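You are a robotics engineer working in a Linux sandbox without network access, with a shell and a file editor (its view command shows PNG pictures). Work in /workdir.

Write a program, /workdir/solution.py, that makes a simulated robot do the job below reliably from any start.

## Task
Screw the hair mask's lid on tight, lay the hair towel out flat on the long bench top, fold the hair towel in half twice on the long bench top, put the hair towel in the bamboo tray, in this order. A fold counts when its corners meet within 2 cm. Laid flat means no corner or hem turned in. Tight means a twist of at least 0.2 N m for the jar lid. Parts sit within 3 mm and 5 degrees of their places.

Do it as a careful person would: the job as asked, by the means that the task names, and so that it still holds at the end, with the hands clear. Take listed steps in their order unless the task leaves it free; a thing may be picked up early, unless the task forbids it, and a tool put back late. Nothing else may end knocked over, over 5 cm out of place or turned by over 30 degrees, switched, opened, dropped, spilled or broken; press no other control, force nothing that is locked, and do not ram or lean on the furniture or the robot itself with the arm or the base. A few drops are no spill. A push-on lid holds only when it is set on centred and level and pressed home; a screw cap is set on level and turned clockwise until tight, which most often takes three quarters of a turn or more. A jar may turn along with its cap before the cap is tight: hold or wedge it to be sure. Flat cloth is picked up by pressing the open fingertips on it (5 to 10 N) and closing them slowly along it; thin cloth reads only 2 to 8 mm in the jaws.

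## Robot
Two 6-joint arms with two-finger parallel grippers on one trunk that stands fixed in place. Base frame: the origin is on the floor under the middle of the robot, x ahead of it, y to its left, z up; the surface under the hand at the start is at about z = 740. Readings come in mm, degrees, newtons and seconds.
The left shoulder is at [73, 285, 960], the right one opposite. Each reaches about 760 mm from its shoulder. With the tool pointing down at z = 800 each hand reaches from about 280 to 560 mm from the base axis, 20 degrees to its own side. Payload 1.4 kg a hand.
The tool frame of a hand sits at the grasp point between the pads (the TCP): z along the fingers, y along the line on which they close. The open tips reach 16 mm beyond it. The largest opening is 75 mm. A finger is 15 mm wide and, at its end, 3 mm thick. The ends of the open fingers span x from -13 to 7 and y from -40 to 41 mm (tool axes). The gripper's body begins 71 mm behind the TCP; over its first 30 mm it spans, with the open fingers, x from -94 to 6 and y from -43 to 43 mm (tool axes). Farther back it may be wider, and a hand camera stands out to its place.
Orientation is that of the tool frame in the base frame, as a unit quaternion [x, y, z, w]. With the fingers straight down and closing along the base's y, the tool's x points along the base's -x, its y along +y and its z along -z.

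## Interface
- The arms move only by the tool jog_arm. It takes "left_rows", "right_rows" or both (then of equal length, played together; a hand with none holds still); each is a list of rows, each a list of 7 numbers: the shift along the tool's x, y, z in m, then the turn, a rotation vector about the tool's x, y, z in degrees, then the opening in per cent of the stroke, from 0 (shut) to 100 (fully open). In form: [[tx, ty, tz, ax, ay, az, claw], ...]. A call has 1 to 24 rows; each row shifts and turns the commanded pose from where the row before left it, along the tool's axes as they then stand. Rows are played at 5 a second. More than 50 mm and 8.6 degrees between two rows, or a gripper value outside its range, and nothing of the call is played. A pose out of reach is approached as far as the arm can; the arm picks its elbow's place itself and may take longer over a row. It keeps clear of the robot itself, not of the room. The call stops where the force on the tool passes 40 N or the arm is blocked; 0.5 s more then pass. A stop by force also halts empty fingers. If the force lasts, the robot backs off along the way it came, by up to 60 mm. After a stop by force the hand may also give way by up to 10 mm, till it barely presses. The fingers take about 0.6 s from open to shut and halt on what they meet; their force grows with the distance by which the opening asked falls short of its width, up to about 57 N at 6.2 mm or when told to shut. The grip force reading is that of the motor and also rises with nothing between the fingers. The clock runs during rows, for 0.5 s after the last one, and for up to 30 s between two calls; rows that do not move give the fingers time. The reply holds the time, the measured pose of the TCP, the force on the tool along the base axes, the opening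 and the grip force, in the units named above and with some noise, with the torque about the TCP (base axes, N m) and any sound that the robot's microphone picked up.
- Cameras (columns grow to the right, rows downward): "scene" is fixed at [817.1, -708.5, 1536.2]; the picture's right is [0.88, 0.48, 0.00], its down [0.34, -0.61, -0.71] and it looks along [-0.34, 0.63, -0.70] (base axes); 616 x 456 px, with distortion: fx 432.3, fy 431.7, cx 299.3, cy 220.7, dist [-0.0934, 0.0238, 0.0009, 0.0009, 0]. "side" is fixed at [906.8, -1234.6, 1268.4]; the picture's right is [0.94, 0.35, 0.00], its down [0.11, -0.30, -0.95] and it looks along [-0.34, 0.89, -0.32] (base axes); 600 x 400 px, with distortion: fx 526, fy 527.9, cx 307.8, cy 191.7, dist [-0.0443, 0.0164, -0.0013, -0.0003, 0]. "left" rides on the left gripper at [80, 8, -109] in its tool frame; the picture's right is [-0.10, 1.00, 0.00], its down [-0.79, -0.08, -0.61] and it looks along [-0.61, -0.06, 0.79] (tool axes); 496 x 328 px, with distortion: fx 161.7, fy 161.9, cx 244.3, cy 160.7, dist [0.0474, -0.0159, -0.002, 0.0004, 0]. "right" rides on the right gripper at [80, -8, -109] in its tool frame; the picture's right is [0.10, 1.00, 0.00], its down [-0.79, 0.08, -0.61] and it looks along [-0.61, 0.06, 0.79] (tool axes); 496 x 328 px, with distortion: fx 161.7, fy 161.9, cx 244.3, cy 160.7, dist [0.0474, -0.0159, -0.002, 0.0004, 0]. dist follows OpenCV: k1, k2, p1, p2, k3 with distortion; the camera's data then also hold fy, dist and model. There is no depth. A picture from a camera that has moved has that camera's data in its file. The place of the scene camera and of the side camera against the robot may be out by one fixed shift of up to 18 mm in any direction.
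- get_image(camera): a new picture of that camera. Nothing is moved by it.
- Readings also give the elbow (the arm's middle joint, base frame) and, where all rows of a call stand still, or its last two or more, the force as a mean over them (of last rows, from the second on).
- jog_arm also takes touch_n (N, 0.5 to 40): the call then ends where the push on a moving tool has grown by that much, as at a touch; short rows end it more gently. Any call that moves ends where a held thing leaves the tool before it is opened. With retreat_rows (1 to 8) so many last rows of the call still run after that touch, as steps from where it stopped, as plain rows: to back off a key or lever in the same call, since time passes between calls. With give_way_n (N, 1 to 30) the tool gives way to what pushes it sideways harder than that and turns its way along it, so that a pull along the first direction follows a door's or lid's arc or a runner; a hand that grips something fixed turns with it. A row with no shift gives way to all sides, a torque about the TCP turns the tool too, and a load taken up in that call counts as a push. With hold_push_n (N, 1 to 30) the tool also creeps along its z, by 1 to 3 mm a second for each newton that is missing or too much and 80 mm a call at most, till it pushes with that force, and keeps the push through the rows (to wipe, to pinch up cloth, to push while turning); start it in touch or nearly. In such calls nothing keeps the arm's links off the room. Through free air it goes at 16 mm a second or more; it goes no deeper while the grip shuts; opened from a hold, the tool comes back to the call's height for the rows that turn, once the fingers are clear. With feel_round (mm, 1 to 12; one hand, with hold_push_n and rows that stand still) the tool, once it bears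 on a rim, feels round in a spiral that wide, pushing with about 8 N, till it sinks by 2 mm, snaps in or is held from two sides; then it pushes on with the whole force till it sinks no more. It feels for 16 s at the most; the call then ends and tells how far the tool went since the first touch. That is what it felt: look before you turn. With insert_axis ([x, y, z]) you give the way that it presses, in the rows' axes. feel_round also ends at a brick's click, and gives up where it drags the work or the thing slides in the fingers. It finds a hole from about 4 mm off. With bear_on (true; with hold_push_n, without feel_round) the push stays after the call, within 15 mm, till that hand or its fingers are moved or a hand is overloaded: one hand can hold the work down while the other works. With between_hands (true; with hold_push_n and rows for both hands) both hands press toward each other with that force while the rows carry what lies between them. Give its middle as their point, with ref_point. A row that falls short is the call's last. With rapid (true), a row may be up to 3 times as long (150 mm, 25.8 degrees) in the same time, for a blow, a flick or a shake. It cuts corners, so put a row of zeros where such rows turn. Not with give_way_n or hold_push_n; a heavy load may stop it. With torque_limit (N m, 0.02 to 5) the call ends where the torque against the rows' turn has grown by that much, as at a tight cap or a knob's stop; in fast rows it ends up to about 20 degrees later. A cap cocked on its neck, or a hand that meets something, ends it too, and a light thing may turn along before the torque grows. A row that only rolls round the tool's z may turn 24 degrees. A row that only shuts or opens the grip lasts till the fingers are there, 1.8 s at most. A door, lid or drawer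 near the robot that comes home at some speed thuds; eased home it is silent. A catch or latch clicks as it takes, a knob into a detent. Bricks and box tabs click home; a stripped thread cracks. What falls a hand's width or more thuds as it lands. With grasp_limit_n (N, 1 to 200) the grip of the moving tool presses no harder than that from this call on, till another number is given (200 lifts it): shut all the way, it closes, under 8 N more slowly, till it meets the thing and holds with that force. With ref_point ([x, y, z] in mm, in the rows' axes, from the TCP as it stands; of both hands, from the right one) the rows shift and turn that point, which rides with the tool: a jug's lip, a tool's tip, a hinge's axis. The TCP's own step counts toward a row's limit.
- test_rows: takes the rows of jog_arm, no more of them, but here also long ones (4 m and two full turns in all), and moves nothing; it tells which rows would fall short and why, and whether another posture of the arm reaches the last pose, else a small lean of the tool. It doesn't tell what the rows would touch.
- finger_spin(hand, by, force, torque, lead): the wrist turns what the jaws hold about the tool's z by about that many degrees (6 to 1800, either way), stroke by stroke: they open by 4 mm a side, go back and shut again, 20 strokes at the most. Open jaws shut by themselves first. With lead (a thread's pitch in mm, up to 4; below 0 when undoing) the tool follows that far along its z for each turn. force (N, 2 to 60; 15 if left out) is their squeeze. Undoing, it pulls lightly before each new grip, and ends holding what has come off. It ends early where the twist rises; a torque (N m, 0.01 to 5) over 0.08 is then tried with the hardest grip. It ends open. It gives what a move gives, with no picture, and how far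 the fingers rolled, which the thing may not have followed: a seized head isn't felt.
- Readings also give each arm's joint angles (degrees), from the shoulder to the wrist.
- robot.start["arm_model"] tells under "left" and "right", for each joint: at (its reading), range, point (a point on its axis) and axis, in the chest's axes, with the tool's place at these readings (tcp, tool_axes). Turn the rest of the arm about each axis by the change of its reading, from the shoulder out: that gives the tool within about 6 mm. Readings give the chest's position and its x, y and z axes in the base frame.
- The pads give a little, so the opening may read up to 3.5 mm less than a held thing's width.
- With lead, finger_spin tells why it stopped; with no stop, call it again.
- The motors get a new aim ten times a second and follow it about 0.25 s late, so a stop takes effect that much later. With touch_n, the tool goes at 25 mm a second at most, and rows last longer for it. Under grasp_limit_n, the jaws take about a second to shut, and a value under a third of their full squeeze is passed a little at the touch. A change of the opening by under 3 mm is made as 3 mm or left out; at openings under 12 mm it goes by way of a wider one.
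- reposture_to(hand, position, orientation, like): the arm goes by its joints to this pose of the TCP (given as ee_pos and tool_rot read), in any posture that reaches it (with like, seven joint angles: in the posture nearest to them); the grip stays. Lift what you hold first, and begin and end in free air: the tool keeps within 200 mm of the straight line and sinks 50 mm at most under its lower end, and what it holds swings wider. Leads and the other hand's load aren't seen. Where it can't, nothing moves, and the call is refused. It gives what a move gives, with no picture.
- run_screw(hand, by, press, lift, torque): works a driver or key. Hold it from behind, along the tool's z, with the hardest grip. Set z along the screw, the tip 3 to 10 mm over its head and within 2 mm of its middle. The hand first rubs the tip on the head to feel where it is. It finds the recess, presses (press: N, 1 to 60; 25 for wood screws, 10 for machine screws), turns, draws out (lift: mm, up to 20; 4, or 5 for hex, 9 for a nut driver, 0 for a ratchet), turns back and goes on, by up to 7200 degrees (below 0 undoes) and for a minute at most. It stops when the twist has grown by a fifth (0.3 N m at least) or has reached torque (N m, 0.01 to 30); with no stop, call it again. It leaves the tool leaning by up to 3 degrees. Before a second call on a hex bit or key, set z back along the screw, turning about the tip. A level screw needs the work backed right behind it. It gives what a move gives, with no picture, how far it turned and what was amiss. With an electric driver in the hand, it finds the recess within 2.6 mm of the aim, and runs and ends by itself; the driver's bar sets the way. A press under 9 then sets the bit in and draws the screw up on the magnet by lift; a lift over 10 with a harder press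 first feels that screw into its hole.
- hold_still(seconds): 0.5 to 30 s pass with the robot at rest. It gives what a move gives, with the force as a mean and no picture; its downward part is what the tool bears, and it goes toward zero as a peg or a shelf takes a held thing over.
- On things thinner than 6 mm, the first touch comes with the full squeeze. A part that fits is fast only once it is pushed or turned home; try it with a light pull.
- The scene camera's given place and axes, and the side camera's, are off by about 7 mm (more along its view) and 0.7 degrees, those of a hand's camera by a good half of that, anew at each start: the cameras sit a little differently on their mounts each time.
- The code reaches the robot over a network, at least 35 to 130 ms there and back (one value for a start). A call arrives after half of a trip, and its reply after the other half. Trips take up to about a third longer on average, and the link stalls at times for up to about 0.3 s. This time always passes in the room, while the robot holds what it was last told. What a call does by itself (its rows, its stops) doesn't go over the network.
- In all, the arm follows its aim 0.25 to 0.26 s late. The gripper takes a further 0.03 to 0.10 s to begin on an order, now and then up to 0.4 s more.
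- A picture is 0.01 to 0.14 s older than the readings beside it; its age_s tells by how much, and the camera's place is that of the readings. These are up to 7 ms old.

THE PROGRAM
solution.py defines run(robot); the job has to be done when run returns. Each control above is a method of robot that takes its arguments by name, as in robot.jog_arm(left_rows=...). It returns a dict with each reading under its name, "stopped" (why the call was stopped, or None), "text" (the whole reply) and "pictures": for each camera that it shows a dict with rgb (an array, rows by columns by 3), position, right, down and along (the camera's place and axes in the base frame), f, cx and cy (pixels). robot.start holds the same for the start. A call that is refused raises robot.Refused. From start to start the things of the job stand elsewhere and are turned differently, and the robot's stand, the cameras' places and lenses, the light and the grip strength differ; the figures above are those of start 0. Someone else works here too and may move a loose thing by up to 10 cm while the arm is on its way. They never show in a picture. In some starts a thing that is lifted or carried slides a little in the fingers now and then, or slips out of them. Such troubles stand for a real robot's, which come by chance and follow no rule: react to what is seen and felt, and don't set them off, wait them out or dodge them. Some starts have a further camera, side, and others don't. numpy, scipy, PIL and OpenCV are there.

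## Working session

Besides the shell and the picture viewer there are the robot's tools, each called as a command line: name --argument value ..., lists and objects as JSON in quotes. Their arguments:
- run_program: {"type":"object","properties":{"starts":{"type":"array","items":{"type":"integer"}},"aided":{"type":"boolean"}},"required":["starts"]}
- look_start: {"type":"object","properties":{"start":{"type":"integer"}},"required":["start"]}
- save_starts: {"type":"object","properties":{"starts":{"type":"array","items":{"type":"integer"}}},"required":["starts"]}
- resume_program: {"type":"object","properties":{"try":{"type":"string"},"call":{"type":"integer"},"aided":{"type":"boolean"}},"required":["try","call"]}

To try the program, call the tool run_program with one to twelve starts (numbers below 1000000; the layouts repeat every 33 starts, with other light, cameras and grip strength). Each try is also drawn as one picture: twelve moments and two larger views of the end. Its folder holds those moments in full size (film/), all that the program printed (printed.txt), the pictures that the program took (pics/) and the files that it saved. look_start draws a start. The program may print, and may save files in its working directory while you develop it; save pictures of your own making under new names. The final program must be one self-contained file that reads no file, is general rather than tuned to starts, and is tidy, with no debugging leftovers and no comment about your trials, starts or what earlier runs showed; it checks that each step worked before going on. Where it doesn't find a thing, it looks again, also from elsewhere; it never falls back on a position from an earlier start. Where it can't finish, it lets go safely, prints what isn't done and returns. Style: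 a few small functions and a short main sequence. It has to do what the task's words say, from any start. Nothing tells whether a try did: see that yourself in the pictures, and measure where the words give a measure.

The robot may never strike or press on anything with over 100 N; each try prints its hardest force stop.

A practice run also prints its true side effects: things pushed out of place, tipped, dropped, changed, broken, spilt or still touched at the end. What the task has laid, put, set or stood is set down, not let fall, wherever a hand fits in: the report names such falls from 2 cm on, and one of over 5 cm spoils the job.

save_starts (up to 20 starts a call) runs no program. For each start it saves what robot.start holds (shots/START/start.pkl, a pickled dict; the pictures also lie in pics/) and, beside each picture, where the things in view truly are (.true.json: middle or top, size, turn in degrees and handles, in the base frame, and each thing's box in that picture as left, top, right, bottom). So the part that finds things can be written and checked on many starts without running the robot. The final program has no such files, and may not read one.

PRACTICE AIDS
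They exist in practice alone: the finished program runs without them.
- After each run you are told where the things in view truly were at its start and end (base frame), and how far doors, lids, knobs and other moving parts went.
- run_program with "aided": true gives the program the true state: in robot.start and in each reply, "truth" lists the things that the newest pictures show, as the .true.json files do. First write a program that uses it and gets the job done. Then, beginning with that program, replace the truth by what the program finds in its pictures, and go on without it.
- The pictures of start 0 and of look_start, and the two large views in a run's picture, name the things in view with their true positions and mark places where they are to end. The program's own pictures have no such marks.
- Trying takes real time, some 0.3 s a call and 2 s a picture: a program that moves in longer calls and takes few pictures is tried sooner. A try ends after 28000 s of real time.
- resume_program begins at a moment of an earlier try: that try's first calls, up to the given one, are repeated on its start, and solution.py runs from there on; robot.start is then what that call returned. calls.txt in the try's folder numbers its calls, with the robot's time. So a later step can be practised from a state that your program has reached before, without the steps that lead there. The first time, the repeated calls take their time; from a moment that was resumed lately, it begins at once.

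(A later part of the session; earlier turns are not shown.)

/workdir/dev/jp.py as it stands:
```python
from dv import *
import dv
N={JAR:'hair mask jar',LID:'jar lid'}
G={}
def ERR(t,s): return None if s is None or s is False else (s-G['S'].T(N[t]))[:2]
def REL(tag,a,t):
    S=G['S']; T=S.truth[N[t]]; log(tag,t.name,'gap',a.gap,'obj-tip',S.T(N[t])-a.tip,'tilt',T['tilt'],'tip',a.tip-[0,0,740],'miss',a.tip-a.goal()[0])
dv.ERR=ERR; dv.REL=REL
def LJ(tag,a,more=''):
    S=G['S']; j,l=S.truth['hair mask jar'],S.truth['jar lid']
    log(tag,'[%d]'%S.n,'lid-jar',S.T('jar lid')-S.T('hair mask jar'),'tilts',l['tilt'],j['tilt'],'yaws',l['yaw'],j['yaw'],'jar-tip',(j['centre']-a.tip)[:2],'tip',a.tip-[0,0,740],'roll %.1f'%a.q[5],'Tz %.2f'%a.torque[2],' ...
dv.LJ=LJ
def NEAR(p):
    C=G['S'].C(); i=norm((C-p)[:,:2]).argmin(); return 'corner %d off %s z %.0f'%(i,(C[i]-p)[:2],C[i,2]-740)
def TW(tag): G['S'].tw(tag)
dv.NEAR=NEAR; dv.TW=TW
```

```bash
cd /workdir; cat dev/src/c_room.py dev/src/e_towel.py; cat dev/tw.py; cat solution.py
```

```text
# ------------------------------------------------------------------ the room

# Places (x, y to the arm's own side, height) with pitch and roll from which a hand views the bench.
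VIEWS = [(300, 310, 215, 0, 0), (430, 330, 200, 3, 0), (400, 430, 170, 0, 75),
         (430, 170, 170, 0, -75), (600, 160, 130, 45, 0), (400, 160, 220, 6, 20),
         (560, 330, 300, 60, -40)]


class Room:
    """The robot and what it has found out about its bench."""

    def __init__(self, robot):
        self.robot, self.body = robot, Body(robot)
        self.cameras = {name: Camera(name, data, getattr(self.body, name, None))
                        for name, data in robot.start['pictures'].items()}
        self.places = {}

    def look(self, name):
        return Picture(self.cameras[name], self.robot.get_image(camera=name)['pictures'][name])

    def tour(self, views):
        """Pictures of both hands from these views, and of the room's cameras."""
        pictures = []
        for x, y, height, pitch, roll in views:
            self.body.move({arm: arm.pose(at([x, y * arm.sign], height), pitch, roll * arm.sign)
                            for arm in self.body.arms}, speed=240)
            pictures += [self.look(arm.name) for arm in self.body.arms]
        return pictures + [self.look(name) for name, camera in self.cameras.items() if not camera.arm]

    def survey(self):
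        """Calibrate the arms and find the things on the bench."""
        pictures = [Picture(self.cameras[name], data) for name, data in self.robot.start['pictures'].items()]
        pictures += self.tour(VIEWS)
        self.bench = calibrate([p for p in pictures if p.camera.arm], find_bench(pictures))
        self.body.update(self.body.reply)
        for arm in self.body.arms:
            arm.aim = arm.aim + arm.offset
        for camera in self.cameras.values():
            camera.adapt(pictures, self.bench)
        self.take_stock(pictures)

    def take_stock(self, pictures):
        self.tray = find_tray(pictures, self.bench)
        self.board = find_board(pictures, self.bench, self.tray)
        self.heap = find_heap(pictures, self.bench)
        for thing in JAR, LID:
            self.places[thing] = thing.search(pictures, self.bench.centre, 780, self.is_open)

    def is_open(self, points):
        return (self.bench.outside(points) < 0) & (self.tray.outside(points) > 0)

    def support(self, point, radius):
        """The height at which a round thing rests there: on the board, partly on it, or off it."""
        return BOARD_HEIGHT * np.clip(0.6 - self.board.outside(point) / radius * 0.6, 0, 1)

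    def clearance(self, points, but=None):
        """The distance from these points to the nearest thing that stands on the bench."""
        things = [Shape(place, radius=thing.width / 2) for thing, place in self.places.items() if thing is not but]
        return np.min([shape.outside(points) for shape in things + [self.tray, self.heap]], 0)

    def free_spot(self, arm, wish, thing, room=75, least_x=230):
        """The clear, flat spot nearest to the wish where this hand can stand upright."""
        points = grid(arm.base, 420, 10).reshape(-1, 3)
        free = np.min([self.clearance(points, thing), self.board.outside(points) + 10,
                       20 - self.bench.outside(points)], 0)
        reach = abs(norm(points[:, :2] - arm.base[:2]) - 355)
        cost = norm(points - at(wish, 0)) + 20 * np.maximum(room - free, 0) + 1e4 * ((reach > 50) | (points[:, 0] < least_x))
        return points[cost.argmin()]


def parked(arm):
    return arm.pose(at([370, 450 * arm.sign], 220), 30)


def find_heap(pictures, bench):
    points = grid(bench.centre, 780, 5, 10)
    blue = blend(pictures, points, like(TOWEL_TINT)) * (bench.outside(points) < 0) > 0
    count, labels, stats, _ = cv2.connectedComponentsWithStats(blue.astype(np.uint8))
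    inside = points[labels == 1 + stats[1:, cv2.CC_STAT_AREA].argmax()]
    centre, size, yaw = cv2.minAreaRect(inside[:, :2].astype(np.float32))
    return Shape(centre, yaw, size)


# ----------------------------------------------------------------- the towel

WIDTH, LENGTH = 250.0, 450.0
HELD = 112.0


def find_site(room):
    """Where the towel can lie flat with its corners in reach: x of the shape points away."""
    centres, best = grid([450, 0], 420, 10).reshape(-1, 3), (np.inf, None)
    for yaw in range(-30, 61, 5):
        frame = Shape([0, 0], yaw, (WIDTH, LENGTH))
        lattice = list(itertools.product(np.linspace(-0.5, 0.5, 6) * WIDTH, np.linspace(-0.5, 0.5, 10) * LENGTH))
        hem = centres[:, None] + frame.point(lattice) - frame.centre
        margins = [room.tray.outside(hem) - 40, room.board.outside(hem) - 22, -room.bench.outside(hem) - 30,
                   norm(hem - room.places[JAR]) - 100]
        cost = abs(yaw) / 3 + 6 * sum(np.maximum(-margin.min(1), 0) for margin in margins)
        for arm in room.body.arms:
            near, far = (centres + frame.point([x, 195 * arm.sign]) - frame.centre for x in (-116, 116))
            reach = norm((far - arm.base)[:, :2])
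            cost += np.maximum(reach - 520, 0) / 2 + 4 * np.maximum(reach - 630, 0)
            cost += 4 * np.maximum(300 - near[:, 0], 0) + 4 * np.maximum(300 - norm((near - arm.base)[:, :2]), 0)
            cost += norm((centres - arm.base)[:, :2]) / 50
        if cost.min() < best[0]:
            best = cost.min(), Shape(centres[cost.argmin()], yaw, (WIDTH, LENGTH))
    return best[1]


def cloth(picture, points):
    """A vote that is 1 on the towel and -1 off it."""
    return np.clip((TOWEL_TINT / 2 - 0.01 - picture.tints(points)) / 0.06, -1, 1)


class Patch:
    """The towel as pictures show it from above, within a square."""

    def __init__(self, room, pictures, centre, half, height=5.0):
        self.grid = grid(centre, half, 2, height)
        self.votes = blend(pictures, self.grid, cloth, 0.002)
        blue = ((self.votes > 0) & (room.bench.outside(self.grid) < 0)).astype(np.uint8)
        blue = cv2.morphologyEx(blue, cv2.MORPH_OPEN, np.ones((2, 2), np.uint8))
        blue[:-1, :-1] = blue[1:, 1:]
        _, labels, stats, _ = cv2.connectedComponentsWithStats(blue)
        large = np.flatnonzero(stats[1:, cv2.CC_STAT_AREA] > 100) + 1
        self.mask = np.isin(labels, large)
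        self.points = self.grid[self.mask]

    def tip(self, direction):
        """The point that sticks out farthest in this direction."""
        return self.points[(self.points @ direction).argmax()]

    def around(self, point, radius):
        return self.points[norm(self.points - point) < radius]


def hover(body, targets, height=105.0):
    """Bring each hand over its (point, yaw), a little beyond it so that its camera sees the place."""
    body.move({arm: facing(arm, at(point + 25 * heading(yaw), height), yaw, 5)
               for arm, (point, yaw) in targets.items()})


def find_end(room, arm, guess, direction):
    """A place for a pinch just inside the towel's farthest tip in this direction, or None."""
    for _ in range(5):
        arm.grip = 56
        hover(room.body, {arm: (guess, bearing(guess - arm.base))}, 130)
        patch = Patch(room, [room.look(arm.name)], guess, 240)
        if not len(patch.points):
            return None
        tip = patch.tip(direction)
        last, guess = guess, patch.around(tip, 55).mean(0)
        log('end',arm.name,tip[:2],guess[:2],NEAR(tip))
        if norm(flat(guess - last)) < 20:
            return guess
    return None


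def pinch(body, places, opening, push=7.0):
    """Press the open fingertips on the cloth and close them along it. True if all hands hold it.

    Each hand has a (point, yaw, drift): the drift is its own way while it closes.
    """
    tools = {arm: arm.pose(at(point, 0), yaw=yaw, lift=40)[1] for arm, (point, yaw, _) in places.items()}

    def poses(height, share=0):
        return {arm: (at(point + share * drift, height + 8 * np.sin(np.radians(tilt_of(tools[arm])))), tools[arm])
                for arm, (point, _, drift) in places.items()}

    for arm in places:
        arm.grip = opening
    body.move({arm: [poses(height)[arm] for height in (40, 14)] for arm in places}, speed=130)
    body.settle(places, 2.5)
    body.move(poses(4), speed=25, push=push)
    body.move(poses(4, 1), push=push, opening=0, rows=8)
    body.press(places, push)
    log('pinch',[(a.name,a.gap,round(tilt_of(a.tool))) for a in places])
    return all(arm.gap > 1.5 for arm in places)


def release(body, drifts, opening):
    """Open the fingers while they press lightly, which spreads the pinched cloth, and rise."""
    body.press(drifts, 3)
    body.move({arm: arm.shifted(drift) for arm, drift in drifts.items()}, push=3, opening=opening, rows=6)
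    body.move({arm: arm.shifted(55 * UP) for arm in drifts}, speed=140)


def grab_end(room, arm, guess, direction):
    """Pinch the towel at its farthest tip in this direction. Returns the place."""
    for attempt in range(3):
        guess = find_end(room, arm, guess, direction)
        if guess is None:
            break
        point = guess - 8 * attempt * direction
        if pinch(room.body, {arm: (point, bearing(point - arm.base), np.zeros(3))}, 52 + 8 * attempt):
            return point
        release(room.body, {arm: np.zeros(3)}, 52)
    raise Trouble('the towel could not be pinched')


def lay_tail(room, arm, site):
    """Let the towel hang from one hand, then draw it down so that its lowest corner trails.

    Returns about where that corner lies.
    """
    x = site.centre[0]
    y = arm.sign * max(arm.sign * site.centre[1] - 140, 300 - np.sqrt(650 ** 2 - (x - 60) ** 2))
    start = arm.goal()[0]
    rise = [arm.pose(at(start, 200), 25), arm.pose(at((start + at([x, y], 0)) / 2, 470), 70)]
    room.body.move({arm: rise + [arm.pose(at([x, y], 530), 75)]}, smooth=True, speed=240)
    TW('hang')
    room.body.move({arm: [arm.pose(at([x, y + arm.sign * along], height), pitch)
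                          for along, height, pitch in ((25, 460, 65), (260, 250, 40), (470, 110, 20))]}, smooth=True)
    TW('tail')
    return at([x, y + 70 * arm.sign], 0)


def facing(arm, point, yaw, tilt=0):
    """The hand with its jaws across this yaw; near the bench both fingertips are at one height."""
    if point[2] < BENCH_Z + 60:
        return arm.pose(point, tilt, yaw=yaw)
    return arm.pose(point, tilt, np.clip(wrap(yaw - bearing(point - arm.base)), -100, 100))


def both(body, site, half, *stops):
    """Routes for hands that hold a line 2 * half long across the site: stops are (x, height, tilt)."""
    return {arm: [facing(arm, at(site.point([x, half * arm.sign]), height), site.yaw, tilt)
                  for x, height, tilt in stops] for arm in body.arms}


def stretch(body, site, half, stop):
    """Lift the cloth and draw the hands apart till it is taut. Returns half their distance."""
    body.move(both(body, site, half, stop), smooth=True)
    while half < 260:
        half += 12
        body.move(both(body, site, half, stop), speed=60)
        taut = norm(body.left.tip - body.right.tip) / 2
        log('   stretch',half,taut,[a.gap for a in body.arms])
        if half - taut > 10:
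            break
    return taut


def hold_diagonal(room, site):
    """Get two opposite corners into the hands. Returns the hand that gripped first."""
    body = room.body
    way = unit(flat(body.left.base - room.heap.centre))
    guess = room.heap.centre + 90 * way
    holder = min(body.arms, key=lambda arm: norm(guess - arm.base))
    body.move({body.other(holder): parked(body.other(holder))})
    grab_end(room, holder, guess, way)
    for _ in range(4):
        taker = body.other(holder)
        place = grab_end(room, taker, lay_tail(room, holder, site), heading(90 * taker.sign))
        apart = norm(flat(place - holder.tip))
        log('apart %.0f'%apart); TW('taken')
        if apart > 350:
            return holder
        body.set_grip({holder: 56}, 2)
        body.move({holder: [holder.shifted(70 * UP), parked(holder)], taker: [taker.shifted(30 * UP)] * 2})
        holder = taker
    raise Trouble('the towel does not hang open')


def lay_edge(body, site, half, side):
    """Brush the hanging towel's free edge onto the bench and draw the held edge to this side."""
    stops = (-165, 250, 5), (-150, 215, 5), (-50, 120, 5), (60, 40, 5), (HELD, 9, 5)
    body.move(both(body, site, half, *[(side * x, height, tilt) for x, height, tilt in stops]), smooth=True, speed=160)
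    TW('laid')
    release(body, {arm: site.axes[:, 1] * arm.sign * 22 for arm in body.arms}, 44)
    TW('released')


def open_out(room, site):
    """From a heap to a towel that lies open on the site."""
    body = room.body
    arm = hold_diagonal(room, site)
    half = stretch(body, site, 180, (100, 290, 35))
    TW('diagonal')
    body.move(both(body, site, half, (135, 215, 30), (-20, 80, 15), (-130, 14, 5)), smooth=True, speed=160)
    release(body, {arm: np.zeros(3)}, 52)
    TW('flaps')
    grab_end(room, arm, site.point([35, 120 * arm.sign]), heading(site.yaw + 16 * arm.sign))
    half = stretch(body, site, 155, (-130, 300, 10))
    TW('edge')
    lay_edge(body, site, half, 1)
from jp import *
import copy
def P(*x): return np.array(x,float)
def boot(robot,fresh=False):
    """Room, from a cached survey where there is one"""
    S=Spy(robot); G['S']=S
    f='/workdir/dev/cache/%d.pkl'%startno()
    if not S.start.get('pictures') or 'left' not in S.start['pictures'] or 'right' not in S.start['pictures'] or 'left_ee_pos' not in S.start:
        r=S.hold_still(seconds=0.5); S.start=dict(r,pictures={c:S.get_image(camera=c)['pictures'][c] for c in ('scene','left','right')})
    room=Room(S)
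    if os.path.exists(f) and not fresh:
        D=pickle.load(open(f,'rb'))
        for a in room.body.arms: a.offset=D['off'][a.name]
        room.body.update(room.body.reply)
        for a in room.body.arms: a.rest()
        for n,c in room.cameras.items(): c.error,c.wood,c.light=D['cam'][n]
        for k in('bench','tray','board','heap'): setattr(room,k,Shape(*D[k]))
    else:
        room.survey(); save(room)
    return S,room,room.body
def save(room):
    D=dict(off={a.name:a.offset for a in room.body.arms},cam={n:(c.error,c.wood,c.light) for n,c in room.cameras.items()})
    for k in('bench','tray','board','heap'): s=getattr(room,k); D[k]=(s.centre,s.yaw,s.size,s.height)
    pickle.dump(D,open('/workdir/dev/cache/%d.pkl'%startno(),'wb'))
def pic(S,*cams): return [S.get_image(camera=c)['pictures'][c] for c in cams]
def ends(S):
    """corners as far-left, far-right, near-left, near-right of a roughly flat towel"""
    C=S.C(); pairs=sorted([(0,3),(1,2)],key=lambda p:-C[list(p),0].sum())
    return [k for p in pairs for k in sorted(p,key=lambda k:-C[k,1])]
def tpinch(b,T,opening=37,push=7,rows=8,h=50):
    """T: arm->(point,tool)"""
    for a in T: a.grip=opening
    b.move({a:(at(p,h),R) for a,(p,R) in T.items()})
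    b.move({a:(p+UP*(8*np.sin(np.radians(tilt_of(R)))+5),R) for a,(p,R) in T.items()},speed=100)
    b.settle(list(T))
    b.set_grip({a:opening for a in T},2,push); b.set_grip({a:0 for a in T},rows,push)
def guard(job):
    def run(robot):
        try: job(*boot(robot))
        except Exception:
            import traceback; log('ERROR',*[l.strip()[-90:] for l in traceback.format_exc().split('\n') if 'File' in l or ': ' in l][-4:])
    return run
import sys; sys.path.insert(0,'/workdir/dev')
from tw import *
@guard
def run(S,room,b):
    room.places[JAR]=P(250,-560,740); site=find_site(room); log('site',site.centre,site.yaw)
    open_out(room,site); pic(S,'left','right'); b.move({a:parked(a) for a in b.arms}); pic(S,'scene')
```

```bash
cd /workdir; cat dev/src/b_sight.py; cat dev/jp.py dev/dv.py
```

```text
# ------------------------------------------------------------------- cameras

class Camera:
    """A camera, fixed in the room or riding on an arm, with the error found in its mount."""

    def __init__(self, name, data, arm=None):
        self.name, self.arm, self.error = name, arm, np.zeros(6)
        self.place, self.axes = given_pose(data)
        if arm:
            tcp, tool = arm.read_pose
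            self.place, self.axes = tool.T @ (self.place - tcp) - TIP, tool.T @ self.axes

    def adapt(self, pictures, bench):
        """Learn how warm and how bright the bench top looks to this camera."""
        points = grid(bench.centre, 800, 12).reshape(-1, 3)
        points = points[bench.outside(points) < 0]
        seen = np.concatenate([p.colours(p.pixels(points)) for p in pictures if p.camera is self])
        seen = seen[warmth(seen) > 0.05]
        self.wood, self.light = np.median(warmth(seen)), np.percentile(seen.sum(-1), 70)


def given_pose(data):
    return np.array(data['position']), np.array([data['right'], data['down'], data['along']]).T


def warmth(rgb):
    """Above 0 for wood, about 0 for grey, well below 0 for the towel."""
    return (rgb[..., 0] - rgb[..., 2]) / (rgb.sum(-1) + 15)


class Picture:
    def __init__(self, camera, data):
        self.camera = camera
        self.rgb = cv2.GaussianBlur(np.asarray(data['rgb'], np.float32), (0, 0), 0.6)
        self.focal = np.array([data['f'], data.get('fy', data['f'])])
        self.middle = np.array([data['cx'], data['cy']])
        self.dist = np.array(data.get('dist', np.zeros(5)), float)
        if camera.arm:
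            place, axes = given_pose(data)
            tool = axes @ camera.axes.T
            self.read_tip = place - tool @ camera.place
            self.q = inverse(camera.arm.base, self.read_tip, tool)
        self.locate()

    def locate(self):
        camera, arm = self.camera, self.camera.arm
        self.tip, self.tool = chain(arm.base, self.q + arm.offset)[2:] if arm else (0, np.eye(3))
        self.place = self.tip + self.tool @ (camera.place + camera.error[:3])
        self.axes = self.tool @ camera.axes @ rotation(camera.error[3:])

    def distorted(self, xy):
        k1, k2, p1, p2 = self.dist[:4]
        square = (xy ** 2).sum(-1, keepdims=True)
        return (xy * (1 + k1 * square + k2 * square ** 2) + [p2, p1] * (square + 2 * xy ** 2)
                + 2 * np.array([p1, p2]) * xy.prod(-1, keepdims=True))

    def pixels(self, points):
        """Where points show; those out of view come far outside the picture."""
        local = (points - self.place) @ self.axes
        xy = local[..., :2] / np.maximum(local[..., 2:], 0.1 * norm(local)[..., None])
        inside = norm(xy)[..., None] < 1.85
        return np.where(inside, self.distorted(xy) * self.focal, -1e4) + self.middle

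    def local_rays(self, pixels):
        xy = seen = (pixels - self.middle) / self.focal
        for _ in range(6):
            xy = xy + seen - self.distorted(xy)
        return unit(np.concatenate([xy, np.ones_like(xy[..., :1])], -1))

    def rays(self, pixels):
        return self.local_rays(pixels) @ self.axes.T

    def colours(self, pixels):
        """The colours at these pixels, NaN outside the picture."""
        rows, columns = pixels[..., 1], pixels[..., 0]
        return np.stack([map_coordinates(plane, [rows, columns], order=1, cval=np.nan)
                         for plane in self.rgb.transpose(2, 0, 1)], -1)

    def tint(self, rgb):
        """Warmth beyond that of the bench top; NaN where the dark robot is in the way."""
        tint, light = warmth(rgb) - self.camera.wood, rgb.sum(-1) / self.camera.light
        hidden = (light < 0.15) | ((light < 0.5) & (abs(tint - GREY_TINT) < 0.065))
        return np.where(hidden, np.nan, tint)

    def tints(self, points):
        return self.tint(self.colours(self.pixels(points)))

    def sharpness(self, points):
        """Pixels for each square millimetre of a level surface at these points."""
        way = self.place - points
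        return self.focal[0] ** 2 * abs(way[..., 2]) / norm(way) ** 3

    def edges(self, pixels, normal, feature, reach):
        """Near each pixel, where the feature falls most steeply along the normal, and how far."""
        steps = np.arange(-reach - 1.5, reach + 1.6, 0.5)
        line = pixels[:, None] + steps[:, None] * normal[:, None]
        along = normal[:, None, ::-1] * [1, -1]
        profile = feature(sum(self.colours(line + k * along) for k in (-1, 0, 1)) / 3)
        fall = np.nan_to_num(profile[:, :-4] - profile[:, 4:])
        best = fall[:, 1:-1].argmax(1)
        before, peak, after = (fall[np.arange(len(best)), best + k] for k in range(3))
        shift = steps[best + 3] + (after - before) / np.maximum(8 * peak - 4 * (before + after), 1e-9)
        clear = (np.maximum(before, after) <= peak) & (np.minimum(before, after) > 0)
        return pixels + shift[:, None] * normal, np.where(clear, peak, 0)

    def normals(self, points, outward):
        """In the picture, the outward direction of a level edge through each point."""
        pixels = self.pixels(points)
        normal = unit(self.pixels(points + np.cross(UP, outward)) - pixels)[:, ::-1] * [1, -1]
        return normal * np.sign((normal * (self.pixels(points + outward) - pixels)).sum(1))[:, None]


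# ------------------------------------------------------------ finding things

BENCH_SIZE, TRAY_SIZE, BOARD_SIZE = (810.0, 1400.0), (330.0, 220.0), (170.0, 80.0)
TRAY_HEIGHT, BOARD_HEIGHT = 30.0, 8.0
GREY_TINT, TRAY_TINT, TOWEL_TINT = -0.115, 0.08, -0.29


def grid(centre, half, step, height=0.0):
    """Points of a square on a level; the first index runs along x and the second along y."""
    steps = np.arange(-(half // step), half // step + 1) * step
    return at(centre, height) + np.stack(np.meshgrid(steps, steps, [0], indexing='ij'), -1)[:, :, 0]


class Shape:
    """A level rectangle whose first side runs along its yaw; with a radius it grows round."""

    def __init__(self, centre, yaw=0.0, size=(0, 0), height=0.0, radius=0.0):
        self.centre, self.yaw, self.size = at(centre, height), yaw, np.array(size, float)
        self.height, self.radius, self.axes = height, radius, turn(2, yaw)[:, :2]

    def point(self, local):
        return self.centre + np.asarray(local) @ self.axes.T

    def outside(self, points):
        """How far points lie outside it; below 0 inside."""
        beyond = abs((points - self.centre) @ self.axes) - self.size / 2
        return norm(np.maximum(beyond, 0)) + np.minimum(beyond.max(-1), 0) - self.radius

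    def outline(self, count):
        """So many points along each side, and the outward direction at each."""
        shares = np.linspace(-1, 1, count + 2)[1:-1, None]
        sides = np.array([[1, 0], [0, 1], [-1, 0], [0, -1]])
        points = np.concatenate([side + shares * side[::-1] for side in sides]) * self.size / 2
        return self.point(points), np.repeat(sides, count, 0) @ self.axes.T


def blend(pictures, points, vote, doubt=0.03):
    """The pictures' votes for these points, weighed by sharpness; 0 where none sees them."""
    votes = np.array([vote(picture, points) for picture in pictures])
    weights = np.array([p.sharpness(points) for p in pictures]) * ~np.isnan(votes)
    return (np.nansum(votes * weights, 0) / (weights.sum(0) + doubt)).astype(np.float32)


def match(votes, points, band, size=(0, 0), radius=0.0, allowed=True):
    """The shape with the most votes just inside its outline and the fewest just outside."""
    step, height = points[1, 0, 0] - points[0, 0, 0], points[0, 0, 2] - BENCH_Z
    around = grid([0, 0], norm(np.array(size)) / 2 + radius + band, step)
    best = -np.inf, None
    for yaw in range(-90, 90, 2) if size[0] else [0]:
        outside = Shape([0, 0], yaw, size, radius=radius).outside(around)
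        inner, outer = (np.clip(k * outside / step, 0, 1) * (abs(outside) < band) for k in (-1, 1))
        kernel = (inner / inner.sum() - outer / outer.sum()).astype(np.float32)
        score = cv2.filter2D(votes, -1, kernel, borderType=cv2.BORDER_CONSTANT) * allowed
        if score.max() > best[0]:
            best = score.max(), Shape(points.reshape(-1, 3)[score.argmax()], yaw, size, height, radius)
    return best


def like(tint):
    """A vote that is 1 for this tint, and -1 for the bench top and for what is far from both."""
    return lambda picture, points: np.clip(1.4 - 3 * abs(picture.tints(points) / tint - 1), -1, 1)


def find_bench(pictures):
    def wooden(picture, points):
        seen = picture.colours(picture.pixels(points))
        return np.where(seen.sum(-1) > 150, np.clip(warmth(seen) / 0.05 - 1.3, -1, 1), np.nan)

    points = grid([400, 100], 1600, 16)
    return match(blend(pictures, points, wooden, 0.003), points, 80, BENCH_SIZE)[1]


def find_tray(pictures, bench):
    points = grid(bench.centre, 780, 5, 0.6 * TRAY_HEIGHT)
    on_bench = bench.outside(points)
    votes = blend(pictures, points, like(TRAY_TINT))
    score, tray = match(votes, points, 30, TRAY_SIZE, allowed=on_bench < -80)
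    return Shape(tray.centre, tray.yaw, TRAY_SIZE, TRAY_HEIGHT) if score > 0.5 else None


def find_board(pictures, bench, tray):
    """The board has the bench's colour, but it is paler and has sharp edges."""
    def paler(picture, points):
        seen = picture.colours(picture.pixels(points))
        wood = (abs(picture.tint(seen)) < 0.04).astype(np.float32)
        light = np.log(np.nan_to_num(seen.sum(-1)) + 1) * wood
        around = cv2.blur(light, (9, 9)) / (cv2.blur(wood, (9, 9)) + 1e-6)
        return np.where(wood > 0, np.clip((light - around) / 0.07, -1, 1), np.nan)

    points = grid([350, 0], 720, 3, BOARD_HEIGHT)
    votes = blend([picture for picture in pictures if picture.camera.arm], points, paler)
    votes *= (bench.outside(points) < -15) & (tray.outside(points) > 30)
    score, board = match(votes, points, 9, BOARD_SIZE)
    return board if score > 0.4 else None


class Round:
    """A round thing: its tint and the rings (radius, height) that make its outline."""

    def __init__(self, name, tint, width, rings):
        self.name, self.tint, self.width, self.rings = name, tint, width, rings
        self.top_radius, self.height = rings[0]

    def search(self, pictures, near, half, allowed):
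        """Its rough place within a square, or None."""
        points = grid(near, half, 3, self.height + 2)
        votes = blend(pictures, points, like(self.tint))
        score, shape = match(votes, points, 12, radius=self.top_radius, allowed=allowed(points))
        return at(shape.centre, 0) if score > 0.6 else None

    def measure(self, picture, foot):
        """The middle of its foot by its outline in one picture, or None."""
        circle = np.array([heading(angle) for angle in range(0, 360, 5)])
        normal, sign = circle[::2, :2], np.sign(self.tint)
        rings = np.concatenate([radius * circle + height * UP for radius, height in self.rings])
        for reach in (9, 5, 3):
            outline = rings[(picture.pixels(foot + rings) @ normal.T).argmax(0)]
            pixels, fall = picture.edges(picture.pixels(foot + outline), normal,
                                         lambda rgb: sign * picture.tint(rgb), reach)
            inner = picture.tint(picture.colours(pixels - 2.5 * normal))
            outer = picture.tint(picture.colours(pixels + 2.5 * normal))
            good = (fall > 0.015) & (abs(inner / self.tint - 1) < 0.6) & (abs(outer) < 0.045)
            if good.sum() < 14:
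                return None

            def misfit(shift):
                seen = picture.pixels(foot + flat(shift) + outline)
                return ((seen - pixels) * normal).sum(1)[good]

            foot = foot + flat(least_squares(misfit, [0, 0], loss='soft_l1').x)
        return foot


JAR = Round('jar', -0.07, 56, [(25, 56), (28, 44), (28, 40)])
LID = Round('lid', 0.12, 58, [(29, 14), (29, 0)])


# --------------------------------------------------------------- calibration

# How far the joints (degrees), a camera's mount (mm, degrees) and the fingertips (mm) may be out.
ARM_DOUBT = np.array([1.5, 2.0, 2.0, 3.0, 3.0, 3.0, 2.5, 2.5, 2.5, 0.3, 0.3, 0.3])
TIP_DOUBT = 4.0
PLAY = 0.35


def bench_edges(picture, bench, reach):
    """Rays (camera axes) to the edges of the bench top, with each one's place on the outline."""
    points, outward = bench.outline(70)
    normal = picture.normals(points, outward)
    pixels, fall = picture.edges(picture.pixels(points), normal, warmth, reach)
    inner, outer = (picture.colours(pixels + k * normal) for k in (-3, 3))
    good = ((fall > 0.02) & (warmth(inner) > 0.07) & (warmth(outer) < 0.6 * warmth(inner))
            & (warmth(outer) > -0.1) & (outer.sum(-1) > 0.5 * inner.sum(-1))
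            & (((points - picture.place) * outward).sum(1) > 0))
    return np.flatnonzero(good), picture.local_rays(pixels[good])


def edge_misfit(picture, points, outward, rays, slack):
    """How far the rays miss the edges, less what the play in the joints explains."""
    planes = unit(np.cross(points - picture.place, np.cross(UP, outward))) @ picture.axes
    miss = (planes * rays).sum(1) * picture.focal[0]
    weight = 1 / np.sqrt(1 + abs(miss) / slack)
    lever = np.cross(rays, planes) * weight[:, None] * picture.focal[0] * np.radians(PLAY)
    play = np.linalg.solve(lever.T @ lever + np.eye(3), lever.T @ (weight * miss))
    return np.r_[weight * miss - lever @ play, play, (picture.tip - picture.read_tip) / TIP_DOUBT]


def calibrate(pictures, rough):
    """Fit the bench, the joints' offsets and the hand cameras' mounts to the bench's edges."""
    cameras = list(dict.fromkeys(picture.camera for picture in pictures))

    def assume(x):
        for camera, errors in zip(cameras, x[3:].reshape(-1, 12) * ARM_DOUBT):
            camera.arm.offset, camera.error = errors[:6], errors[6:]
        for picture in pictures:
            picture.locate()
        return Shape(rough.centre[:2] + 10 * x[:2], rough.yaw + x[2], BENCH_SIZE)

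    def misfit(x):
        points, outward = assume(x).outline(70)
        return np.concatenate([x[3:], x[:3] / 5] + [
            edge_misfit(picture, points[index], outward[index], rays, reach / 4)
            for picture, (index, rays) in zip(pictures, found)])

    x = np.zeros(3 + 12 * len(cameras))
    for reach in (24, 24, 14, 14, 7, 7, 4, 4, 4):
        bench = assume(x)
        found = [bench_edges(picture, bench, reach) for picture in pictures]
        misses = misfit(x)
        slopes = [(misfit(x + step) - misses) / 0.01 for step in 0.01 * np.eye(len(x))]
        x = x - np.linalg.lstsq(np.transpose(slopes), misses, rcond=None)[0]
    return assume(x)
from dv import *
import dv
N={JAR:'hair mask jar',LID:'jar lid'}
G={}
def ERR(t,s): return None if s is None or s is False else (s-G['S'].T(N[t]))[:2]
def REL(tag,a,t):
    S=G['S']; T=S.truth[N[t]]; log(tag,t.name,'gap',a.gap,'obj-tip',S.T(N[t])-a.tip,'tilt',T['tilt'],'tip',a.tip-[0,0,740],'miss',a.tip-a.goal()[0])
dv.ERR=ERR; dv.REL=REL
def LJ(tag,a,more=''):
    S=G['S']; j,l=S.truth['hair mask jar'],S.truth['jar lid']
    log(tag,'[%d]'%S.n,'lid-jar',S.T('jar lid')-S.T('hair mask jar'),'tilts',l['tilt'],j['tilt'],'yaws',l['yaw'],j['yaw'],'jar-tip',(j['centre']-a.tip)[:2],'tip',a.tip-[0,0,740],'roll %.1f'%a.q[5],'Tz %.2f'%a.torque[2],'gap',a.gap,more)
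dv.LJ=LJ
def NEAR(p):
    C=G['S'].C(); i=norm((C-p)[:,:2]).argmin(); return 'corner %d off %s z %.0f'%(i,(C[i]-p)[:2],C[i,2]-740)
def TW(tag): G['S'].tw(tag)
dv.NEAR=NEAR; dv.TW=TW
"""development harness: loads src pieces, logs to a file, keeps truth"""
import glob,os,sys,time,pickle
for _f in sorted(glob.glob('/workdir/dev/src/*.py')):
    exec(compile(open(_f).read(),_f,'exec'))
np.set_printoptions(precision=1,suppress=True,linewidth=220)
def startno(): return int(os.getcwd().split('start')[-1].split('_')[0])
_log=[None]
def log(*a):
    if _log[0] is None: _log[0]=open('log.txt','a')
    print(*a,file=_log[0],flush=True)
class Spy:
    def __init__(s,robot):
        s.r=robot; s.start=robot.start; s.Refused=robot.Refused; s.truth={}; s.n=0; s.last=0; s.t=0; s.note(robot.start); s.t0=time.time()
    def note(s,r):
        if 'time_s' not in r and 'pictures' not in r: return r
        for t in r.get('truth') or []: s.truth[t['name']]=t
        s.t=r.get('time_s',s.t)
        if r.get('stopped'): log('   STOP',s.n,r['stopped'][:80])
        for line in (r.get('text') or '').split('\n'):
            m=re.search(r'(\w+) hand out of reach[^(]*\((.*?);',line)
            if m and (m.group(1),m.group(2)[6:])!=getattr(s,'last',0): log('   SHORT',s.n,*m.groups())
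            if m: s.last=(m.group(1),m.group(2)[6:])
        for k in r:
            if 'sound' in k or 'short' in k or 'heard' in k: log('   NOTE',s.n,k,r[k])
        return r
    def __getattr__(s,k):
        def f(**a):
            s.n+=1; return s.note(getattr(s.r,k)(**a))
        return f
    def T(s,n): return np.array(s.truth[n]['centre'])
    def C(s): return np.array(s.truth['hair towel']['own_corners'])
    def tw(s,tag=''):
        t=s.truth['hair towel']; log('%s [%d t%.0f r%.0f]'%(tag,s.n,s.t,time.time()-s.t0),'towel',' '.join('(%d,%d,%d)'%(c[0],c[1],c[2]-740) for c in t['own_corners']),t['lies_open'],'top',t['top_z']-740)
```

```bash
cd /workdir; cat dev/src/d_jar.py; cat dev/fake.py dev/t_dry2.py dev/lg.sh dev/ms.py dev/mp.py; ls runs | tail -30
```

```text
# ------------------------------------------------------------------- the jar

HOVER = 95.0
GRIP_HEIGHTS = {JAR: 16.0, LID: 2.5}
CARRY = 28.0
SEATED = 50.5
LID_GRIP = 51.0
HOLD_HEIGHT = 170.0
TIGHT = 0.55


def holds(arm, thing):
    return -3 < arm.gap - thing.width < 2


def round_grasp(room, arm, thing):
    """The tool's axes and the fingertips' height that suit a round thing where it stands."""
    foot, choices = room.places[thing], []
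    for turned in range(-100, 101, 10):
        yaw = bearing(foot - arm.base) + turned
        fingers = Shape(foot, yaw).point([[[x, side * y] for x in (-8, 12) for y in (28, 44)] for side in (-1, 1)])
        under = BOARD_HEIGHT * (room.board.outside(fingers).min(1) < 3)
        height = max(under.max() + 2, room.support(foot, thing.width / 2) * (thing is JAR) + GRIP_HEIGHTS[thing])
        try:
            tool = arm.pose(at(foot, height), yaw=yaw, lift=70)[1]
        except Trouble:
            continue
        cost = (abs(turned) / 30 + tilt_of(tool) + max(0, 20 - room.clearance(fingers, thing).min())
                + (thing is LID) * (2 * np.ptp(under) + under.max()))
        choices.append((cost, tool, height))
    for _, tool, height in sorted(choices, key=lambda choice: choice[0]):
        if foot[0] > 340 or all(room.body.allows(arm, at(foot - [6, 0, 0], up), tool) for up in (height, 50, HOVER)):
            return tool, height
    raise Trouble('the %s is out of reach' % thing.name)


def sight(room, picture, thing):
    """Where the picture shows the thing, near its last place, or None."""
    rough = thing.search([picture], room.places[thing], 140, room.is_open)
    return None if rough is None else thing.measure(picture, at(rough, room.support(rough, thing.width / 2)))


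def pick_up(room, arm, thing):
    """Hover till the thing shows right under the hand, grip it and lift it a little.

    Returns the height of the fingertips over the thing's foot.
    """
    body = room.body
    for _ in range(10):
        tool, height = round_grasp(room, arm, thing)
        arm.grip = 75
        body.move({arm: arm.pose(at(room.places[thing], HOVER), tilt_of(tool), yaw=yaw_of(tool))})
        seen = sight(room, room.look(arm.name), thing)
        log('seen',thing.name,seen,ERR(thing,seen),'height %.0f'%height,'tilt %.0f'%tilt_of(tool))
        if seen is None:
            room.take_stock(room.tour(VIEWS))
            continue
        moved, room.places[thing] = norm(flat(seen - room.places[thing])), seen
        if moved > 4:
            continue
        if body.move({arm: [(at(seen, height + 70), tool), (at(seen, height), tool)]}, speed=120):
            body.settle([arm])
            body.set_grip({arm: 0}, 5)
            REL('gripped',arm,thing)
            body.move({arm: (at(seen, height + CARRY), tool)}, speed=100)
            if holds(arm, thing):
                return height - (seen[2] - BENCH_Z)
            body.move({arm: (at(seen, height), tool)})
        body.set_grip({arm: 75}, 3)
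        body.move({arm: (at(seen, height + 70), tool)})
    raise Trouble('the %s could not be picked up' % thing.name)


def upright(arm, point, height, roll=0):
    return at(point, height), arm.posed(at(point, height), 0, 0, roll)


def carried(arm, point, height):
    """The pose over the point that faces outward and keeps what is held as level as it is."""
    return arm.pose(at(point, height), tilt_of(arm.goal()[1]))


def let_go(body, arm, point, height):
    """Lower what is held till it rests, and open the fingers."""
    body.move({arm: (at(point, height - 1), None)}, speed=60)
    body.press([arm], 2)
    body.set_grip({arm: 75}, 4)


def set_down(room, arm, thing, spot, height):
    start, end = (flat(point - arm.base) for point in (arm.tip, spot))
    between = arm.base + unit(start + end) * (norm(start) + norm(end)) / 2
    room.body.move({arm: [carried(arm, point, height + CARRY) for point in (between, spot)]},
                   speed=150, smooth=True)
    let_go(room.body, arm, spot, height)
    room.places[thing] = spot
    REL('set',arm,thing)
    room.body.move({arm: upright(arm, spot, HOVER)})


def lay_lid_on(room, arm, height):
    """Steer the held lid by the hand's camera, lay it on the jar and let go. Returns the hand's place."""
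    body, aim = room.body, room.places[JAR]
    body.move({arm: (arm.goal()[0] + (HOVER - CARRY) * UP, None)})
    for _ in range(8):
        beyond = 45 * unit(flat(aim - arm.base))
        body.move({arm: carried(arm, aim + beyond, HOVER + height)}, speed=150)
        body.settle([arm], 1.0)
        picture = room.look(arm.name)
        jar, lid = sight(room, picture, JAR), LID.measure(picture, arm.tip - height * UP)
        log('lay: jar',jar,ERR(JAR,jar),'lid',None if lid is None else lid-arm.tip,ERR(LID,lid))
        if jar is None:
            raise Trouble('the jar is not where it was set down')
        room.places[JAR] = jar
        miss = flat(jar + beyond - (arm.tip if lid is None else lid))
        aim = aim + miss
        if norm(miss) < 2.5:
            break
    body.move({arm: [carried(arm, aim, HOVER + height), carried(arm, aim, JAR.height + 8 + height)]}, speed=100)
    body.settle([arm], 1.0)
    LJ('over',arm)
    let_go(body, arm, aim, SEATED + height)
    LJ('laid',arm)
    return aim


def align(body, arm, place):
    """Close the jaws on jar and lid together from several sides, till the lid drops onto the neck."""
    for roll in 0, 90, 45, 0:
        body.move({arm: upright(arm, place, 32, roll)}, speed=80)
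        body.settle([arm])
        body.set_grip({arm: 50}, 6)
        body.set_grip({arm: 75}, 3)
        LJ('clamp',arm)


def grip_lid(body, arm, place, height, roll):
    """Go round the lid with open jaws and grip it anew. True if the lid is between them."""
    body.set_grip({arm: 75}, 3)
    body.move({arm: upright(arm, place, height, roll)}, speed=80)
    body.settle([arm])
    body.set_grip({arm: 0}, 4)
    LJ('regrip',arm,(body.left.gap,body.left.tip))
    return holds(arm, LID)


def thread_on(body, arm, place):
    """Turn the lid back till it lies level on the neck, then onto the thread. True if it is held."""
    if not grip_lid(body, arm, place, LID_GRIP + 1, 0):
        return False
    LJ('grip',arm)
    body.press([arm], 12)
    body.move({arm: upright(arm, place, LID_GRIP + 1, 95)}, push=5)
    for height, roll in (LID_GRIP, 95), (LID_GRIP - 1, 10):
        body.press([arm], 12)
        body.move({arm: upright(arm, place, LID_GRIP, -100)}, push=12)
        body.press([arm], 0)
        LJ('turned',arm)
        if not grip_lid(body, arm, place, height, roll):
            return False
    return True


def meeting_place(room, holder, turner):
    """Where one hand can hold the jar from the side while the other turns the lid from above."""
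    def leeway(point):
        poses = {holder: (point, holder.posed(point, 90)), turner: upright(turner, point, HOLD_HEIGHT + 38)}
        return min(-25 - room.bench.outside(point),
                   *(arm.leeway(inverse(arm.base, *pose)) for arm, pose in poses.items()))

    wish = at([370, -150], HOLD_HEIGHT)
    points = grid(wish, 100, 10, HOLD_HEIGHT).reshape(-1, 3)
    return max(points, key=lambda point: min(leeway(point), 5) - norm(point - wish) / 40)


def twist_home(body, turner, holder):
    """Turn the lid in strokes till the twist shows that it is tight. True if it got so."""
    place, apart = turner.goal()[0], turner.tip - holder.tip - 1.5 * UP
    for _ in range(8):
        height = place[2] - BENCH_Z
        free = body.move({turner: upright(turner, place, height, -90)}, spin=20, torque_limit=0.3)
        LJ('stroke %s'%free,turner,body.left.torque*10)
        roll, tight = turner.q[5], False
        while not (free or tight) and roll > -108:
            roll -= 3
            body.move({turner: upright(turner, place, height, roll)}, spin=10)
            LJ('more %.0f'%roll,turner,body.left.torque*10)
            tight = abs(turner.torque[2]) > TIGHT
        body.move({turner: upright(turner, place, height, turner.q[5] + 2 * tight)})
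        if tight:
            return True
        body.set_grip({turner: 75}, 3)
        body.settle([holder])
        place = holder.tip + apart
        if not any(grip_lid(body, turner, place, place[2] - BENCH_Z - lower, 10) for lower in (0, 5, 10)):
            raise Trouble('the lid cannot be gripped again')
    return False


def tighten(room, turner, spot):
    """Lift the jar by its lid, hold it with the other hand and turn the lid tight.

    Returns False if the lid came up alone; it is still in the hand then.
    """
    body, holder = room.body, room.body.other(turner)
    point = meeting_place(room, holder, turner)
    level = holder.pose(point, 90)[1]
    before = holder.pose(point - 80 * level[:, 2], 90)
    waiting = holder.pose(at([point[0] - 10, point[1] + 270 * holder.sign], 200), 60)
    body.move({holder: holder.pose(at([390, 300 * holder.sign], 220), 45)})
    body.move({turner: [upright(turner, spot, 80, 10), upright(turner, point, HOLD_HEIGHT + 36, 10)],
               holder: [waiting, before]}, speed=150)
    body.settle([turner])
    LJ('up',turner)
    if not holds(turner, LID):
        raise Trouble('the lid slipped out of the hand')
    body.move({holder: (point + 8 * level[:, 2], level)}, speed=100)
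    body.settle([holder])
    body.set_grip({holder: 0}, 5)
    held = holder.gap > 45
    log('holder',holder.gap,holder.tip-holder.goal()[0])
    tight = held and twist_home(body, turner, holder)
    body.set_grip({holder: 75}, 3)
    body.move({holder: [before, waiting]})
    body.move({holder: parked(holder), turner: upright(turner, spot, HOVER)})
    if held and not tight:
        set_down(room, turner, JAR, spot, LID_GRIP - 2)
        raise Trouble('the lid does not get tight')
    return tight


def close_jar(room):
    """Stand the jar on a free spot, screw the lid on tight and put the jar out of the way."""
    body, arm = room.body, room.body.right
    body.move({body.left: parked(body.left), arm: arm.pose(at([400, -300], 170))})
    spot = room.free_spot(arm, [380, -130], JAR, 100, 300)
    set_down(room, arm, JAR, spot, pick_up(room, arm, JAR))
    height = pick_up(room, arm, LID)
    if room.board.outside(room.places[LID]) < LID.width / 2 + 5:
        set_down(room, arm, LID, room.free_spot(arm, room.places[LID], LID, 95), height + 2)
        height = pick_up(room, arm, LID)
    for _ in range(3):
        place = lay_lid_on(room, arm, height)
        align(body, arm, place)
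        if not thread_on(body, arm, place):
            body.set_grip({arm: 75}, 3)
            body.move({arm: upright(arm, place, HOVER + 30)})
            raise Trouble('the lid fell off the jar')
        if tighten(room, arm, at(place, 0)):
            del room.places[LID]
            set_down(room, arm, JAR, room.free_spot(arm, [180, -600], JAR, 55), LID_GRIP - 2)
            return
        height = GRIP_HEIGHTS[LID]
    raise Trouble('the lid does not take to the thread')
"""kinematic stand-in for the robot: replays pictures, to catch plain errors and reach failures"""
from dv import *
class Fake:
    class Refused(Exception): pass
    def __init__(s,start):
        s.start=start; s.r={k:v for k,v in start.items() if k!='pictures'}; s.r['stopped']=None; s.r['text']=''; s.t=0
    def jog_arm(s,left_rows=None,right_rows=None,**k):
        if left_rows and right_rows: assert len(left_rows)==len(right_rows)
        for n,rows in(('left',left_rows),('right',right_rows)):
            if not rows: continue
            assert len(rows)<=24
            p=np.array(s.r[n+'_ee_pos']); R=Rotation.from_quat(s.r[n+'_tool_rot']).as_matrix()
            for r in rows: p=p+R@r[:3]*1000; R=R@rotation(r[3:6])
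            s.r[n+'_ee_pos']=p; s.r[n+'_tool_rot']=Rotation.from_matrix(R).as_quat(); s.r[n+'_finger_gap']=max(r[6]*.75,s.hold)
        s.r['stopped']='torque' if 'torque_limit' in k else None; s.r['right_wrist_torque']=[0,0,.7]; s.t+=len(left_rows or right_rows)/5+.6; s.r['time_s']=s.t
        return dict(s.r)
    hold=56
    def hold_still(s,seconds): return dict(s.r)
    def get_image(s,camera): return {'pictures':{camera:s.start['pictures'][camera]}}
    def test_rows(s,**k): return {'text':''}
import sys; sys.path.insert(0,'/workdir/dev'); sys.path.insert(0,'/workdir')
import os; os.chdir('/tmp')
from fake import *; import dv,jp,t_site
dv.log=dv.TW=lambda *a:None; dv.find_end=lambda room,arm,g,d:g
for s,r in t_site.rooms():
    if len(sys.argv)>1 and str(s) not in sys.argv: continue
    F=Fake(pickle.load(open('/workdir/shots/13/start.pkl','rb'))); F.hold=4
    r.robot=F; r.body=Body(F); site=find_site(r)
    try: open_out(r,site); print(s,site.centre[:2],site.yaw,round(F.t))
    except Trouble as e:
        import traceback; print(s,site.centre[:2],site.yaw,e,[l.name+':%d'%l.lineno for l in traceback.extract_tb(e.__traceback__)][1:4])
#!/bin/bash
# lg.sh RUN [grep pattern]
for d in /workdir/runs/$(printf %03d $1)_*; do echo "== ${d##*_}"; grep -E "${2:-.}" $d/log.txt | cut -c1-${3:-200}; done
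import sys,glob,cv2,numpy as np
sys.path.insert(0,'/workdir')
# ms.py run width pat:idx ... ; one row per start, chosen pictures
rows=[];w=int(sys.argv[2])
for run in sorted(glob.glob('/workdir/runs/%03d_*'%int(sys.argv[1]))):
    row=[]
    for spec in sys.argv[3:]:
        pat,i=spec.split(':'); fs=sorted(glob.glob(run+'/pics/*'+pat+'.png') if '/' not in pat else glob.glob(run+'/'+pat))
        c=np.zeros((w*2//3,w,3),np.uint8)
        if -len(fs)<=int(i)<len(fs):
            im=cv2.imread(fs[int(i)]); g=min(2.0,200/np.percentile(im,97)); im=np.clip(im*max(g,1),0,255).astype(np.uint8)
            s=min(w/im.shape[1],c.shape[0]/im.shape[0]); im=cv2.resize(im,None,fx=s,fy=s,interpolation=cv2.INTER_AREA); c[:im.shape[0],:im.shape[1]]=im[:c.shape[0],:w]
            cv2.putText(c,run.split('start')[-1]+' '+fs[int(i)].split('/')[-1][:-4],(4,14),0,0.45,(0,255,255),1)
        row.append(c)
    rows.append(np.hstack(row))
if len(sys.argv)==4:
    k=1600//w
    while len(rows)%k: rows.append(rows[0]*0)
    rows=[np.hstack(rows[i:i+k]) for i in range(0,len(rows),k)]
cv2.imwrite('/tmp/a.png',np.vstack(rows))
import sys,glob,cv2,numpy as np
# mp.py RUNDIR width cols pattern [slice] [crop x0,y0,x1,y1]
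run,w,k,pat=sys.argv[1],int(sys.argv[2]),int(sys.argv[3]),sys.argv[4]
fs=sorted(f for d in glob.glob('/workdir/runs/'+run) for p in pat.split(',') for f in glob.glob(d+'/pics/*'+p+'.png'))
if len(sys.argv)>5: fs=eval('fs[%s]'%sys.argv[5]) if ':' in sys.argv[5] else [fs[int(i)] for i in sys.argv[5].split(',')]
T=[]
for f in fs:
    im=cv2.imread(f); im=np.clip(im*max(1,min(2.0,200/np.percentile(im,97))),0,255).astype(np.uint8)
    if len(sys.argv)>6: a,b,c,d=map(int,sys.argv[6].split(',')); im=im[b:d,a:c]
    h=T[0].shape[0] if T else w*im.shape[0]//im.shape[1]
    im=cv2.resize(im,(w,h),interpolation=cv2.INTER_AREA); cv2.putText(im,f.split('start')[-1].replace('/pics/',' ')[:-4],(4,12),0,0.4,(0,255,255),1); T.append(im)
while len(T)%k: T.append(T[0]*0)
cv2.imwrite('/tmp/a.png',np.vstack([np.hstack(T[i:i+k]) for i in range(0,len(T),k)]))
017_start7
018_start10
018_start20
018_start6
018_start7
019_start0
019_start10
019_start13
019_start22
019_start28
019_start9
020_start10
020_start22
020_start28
020_start9
021_start0
022_start10
022_start22
022_start24
022_start28
023_start1
024_start1
025_start13
025_start15
025_start5
025_start7
026_start13
026_start14
026_start15
026_start5
```

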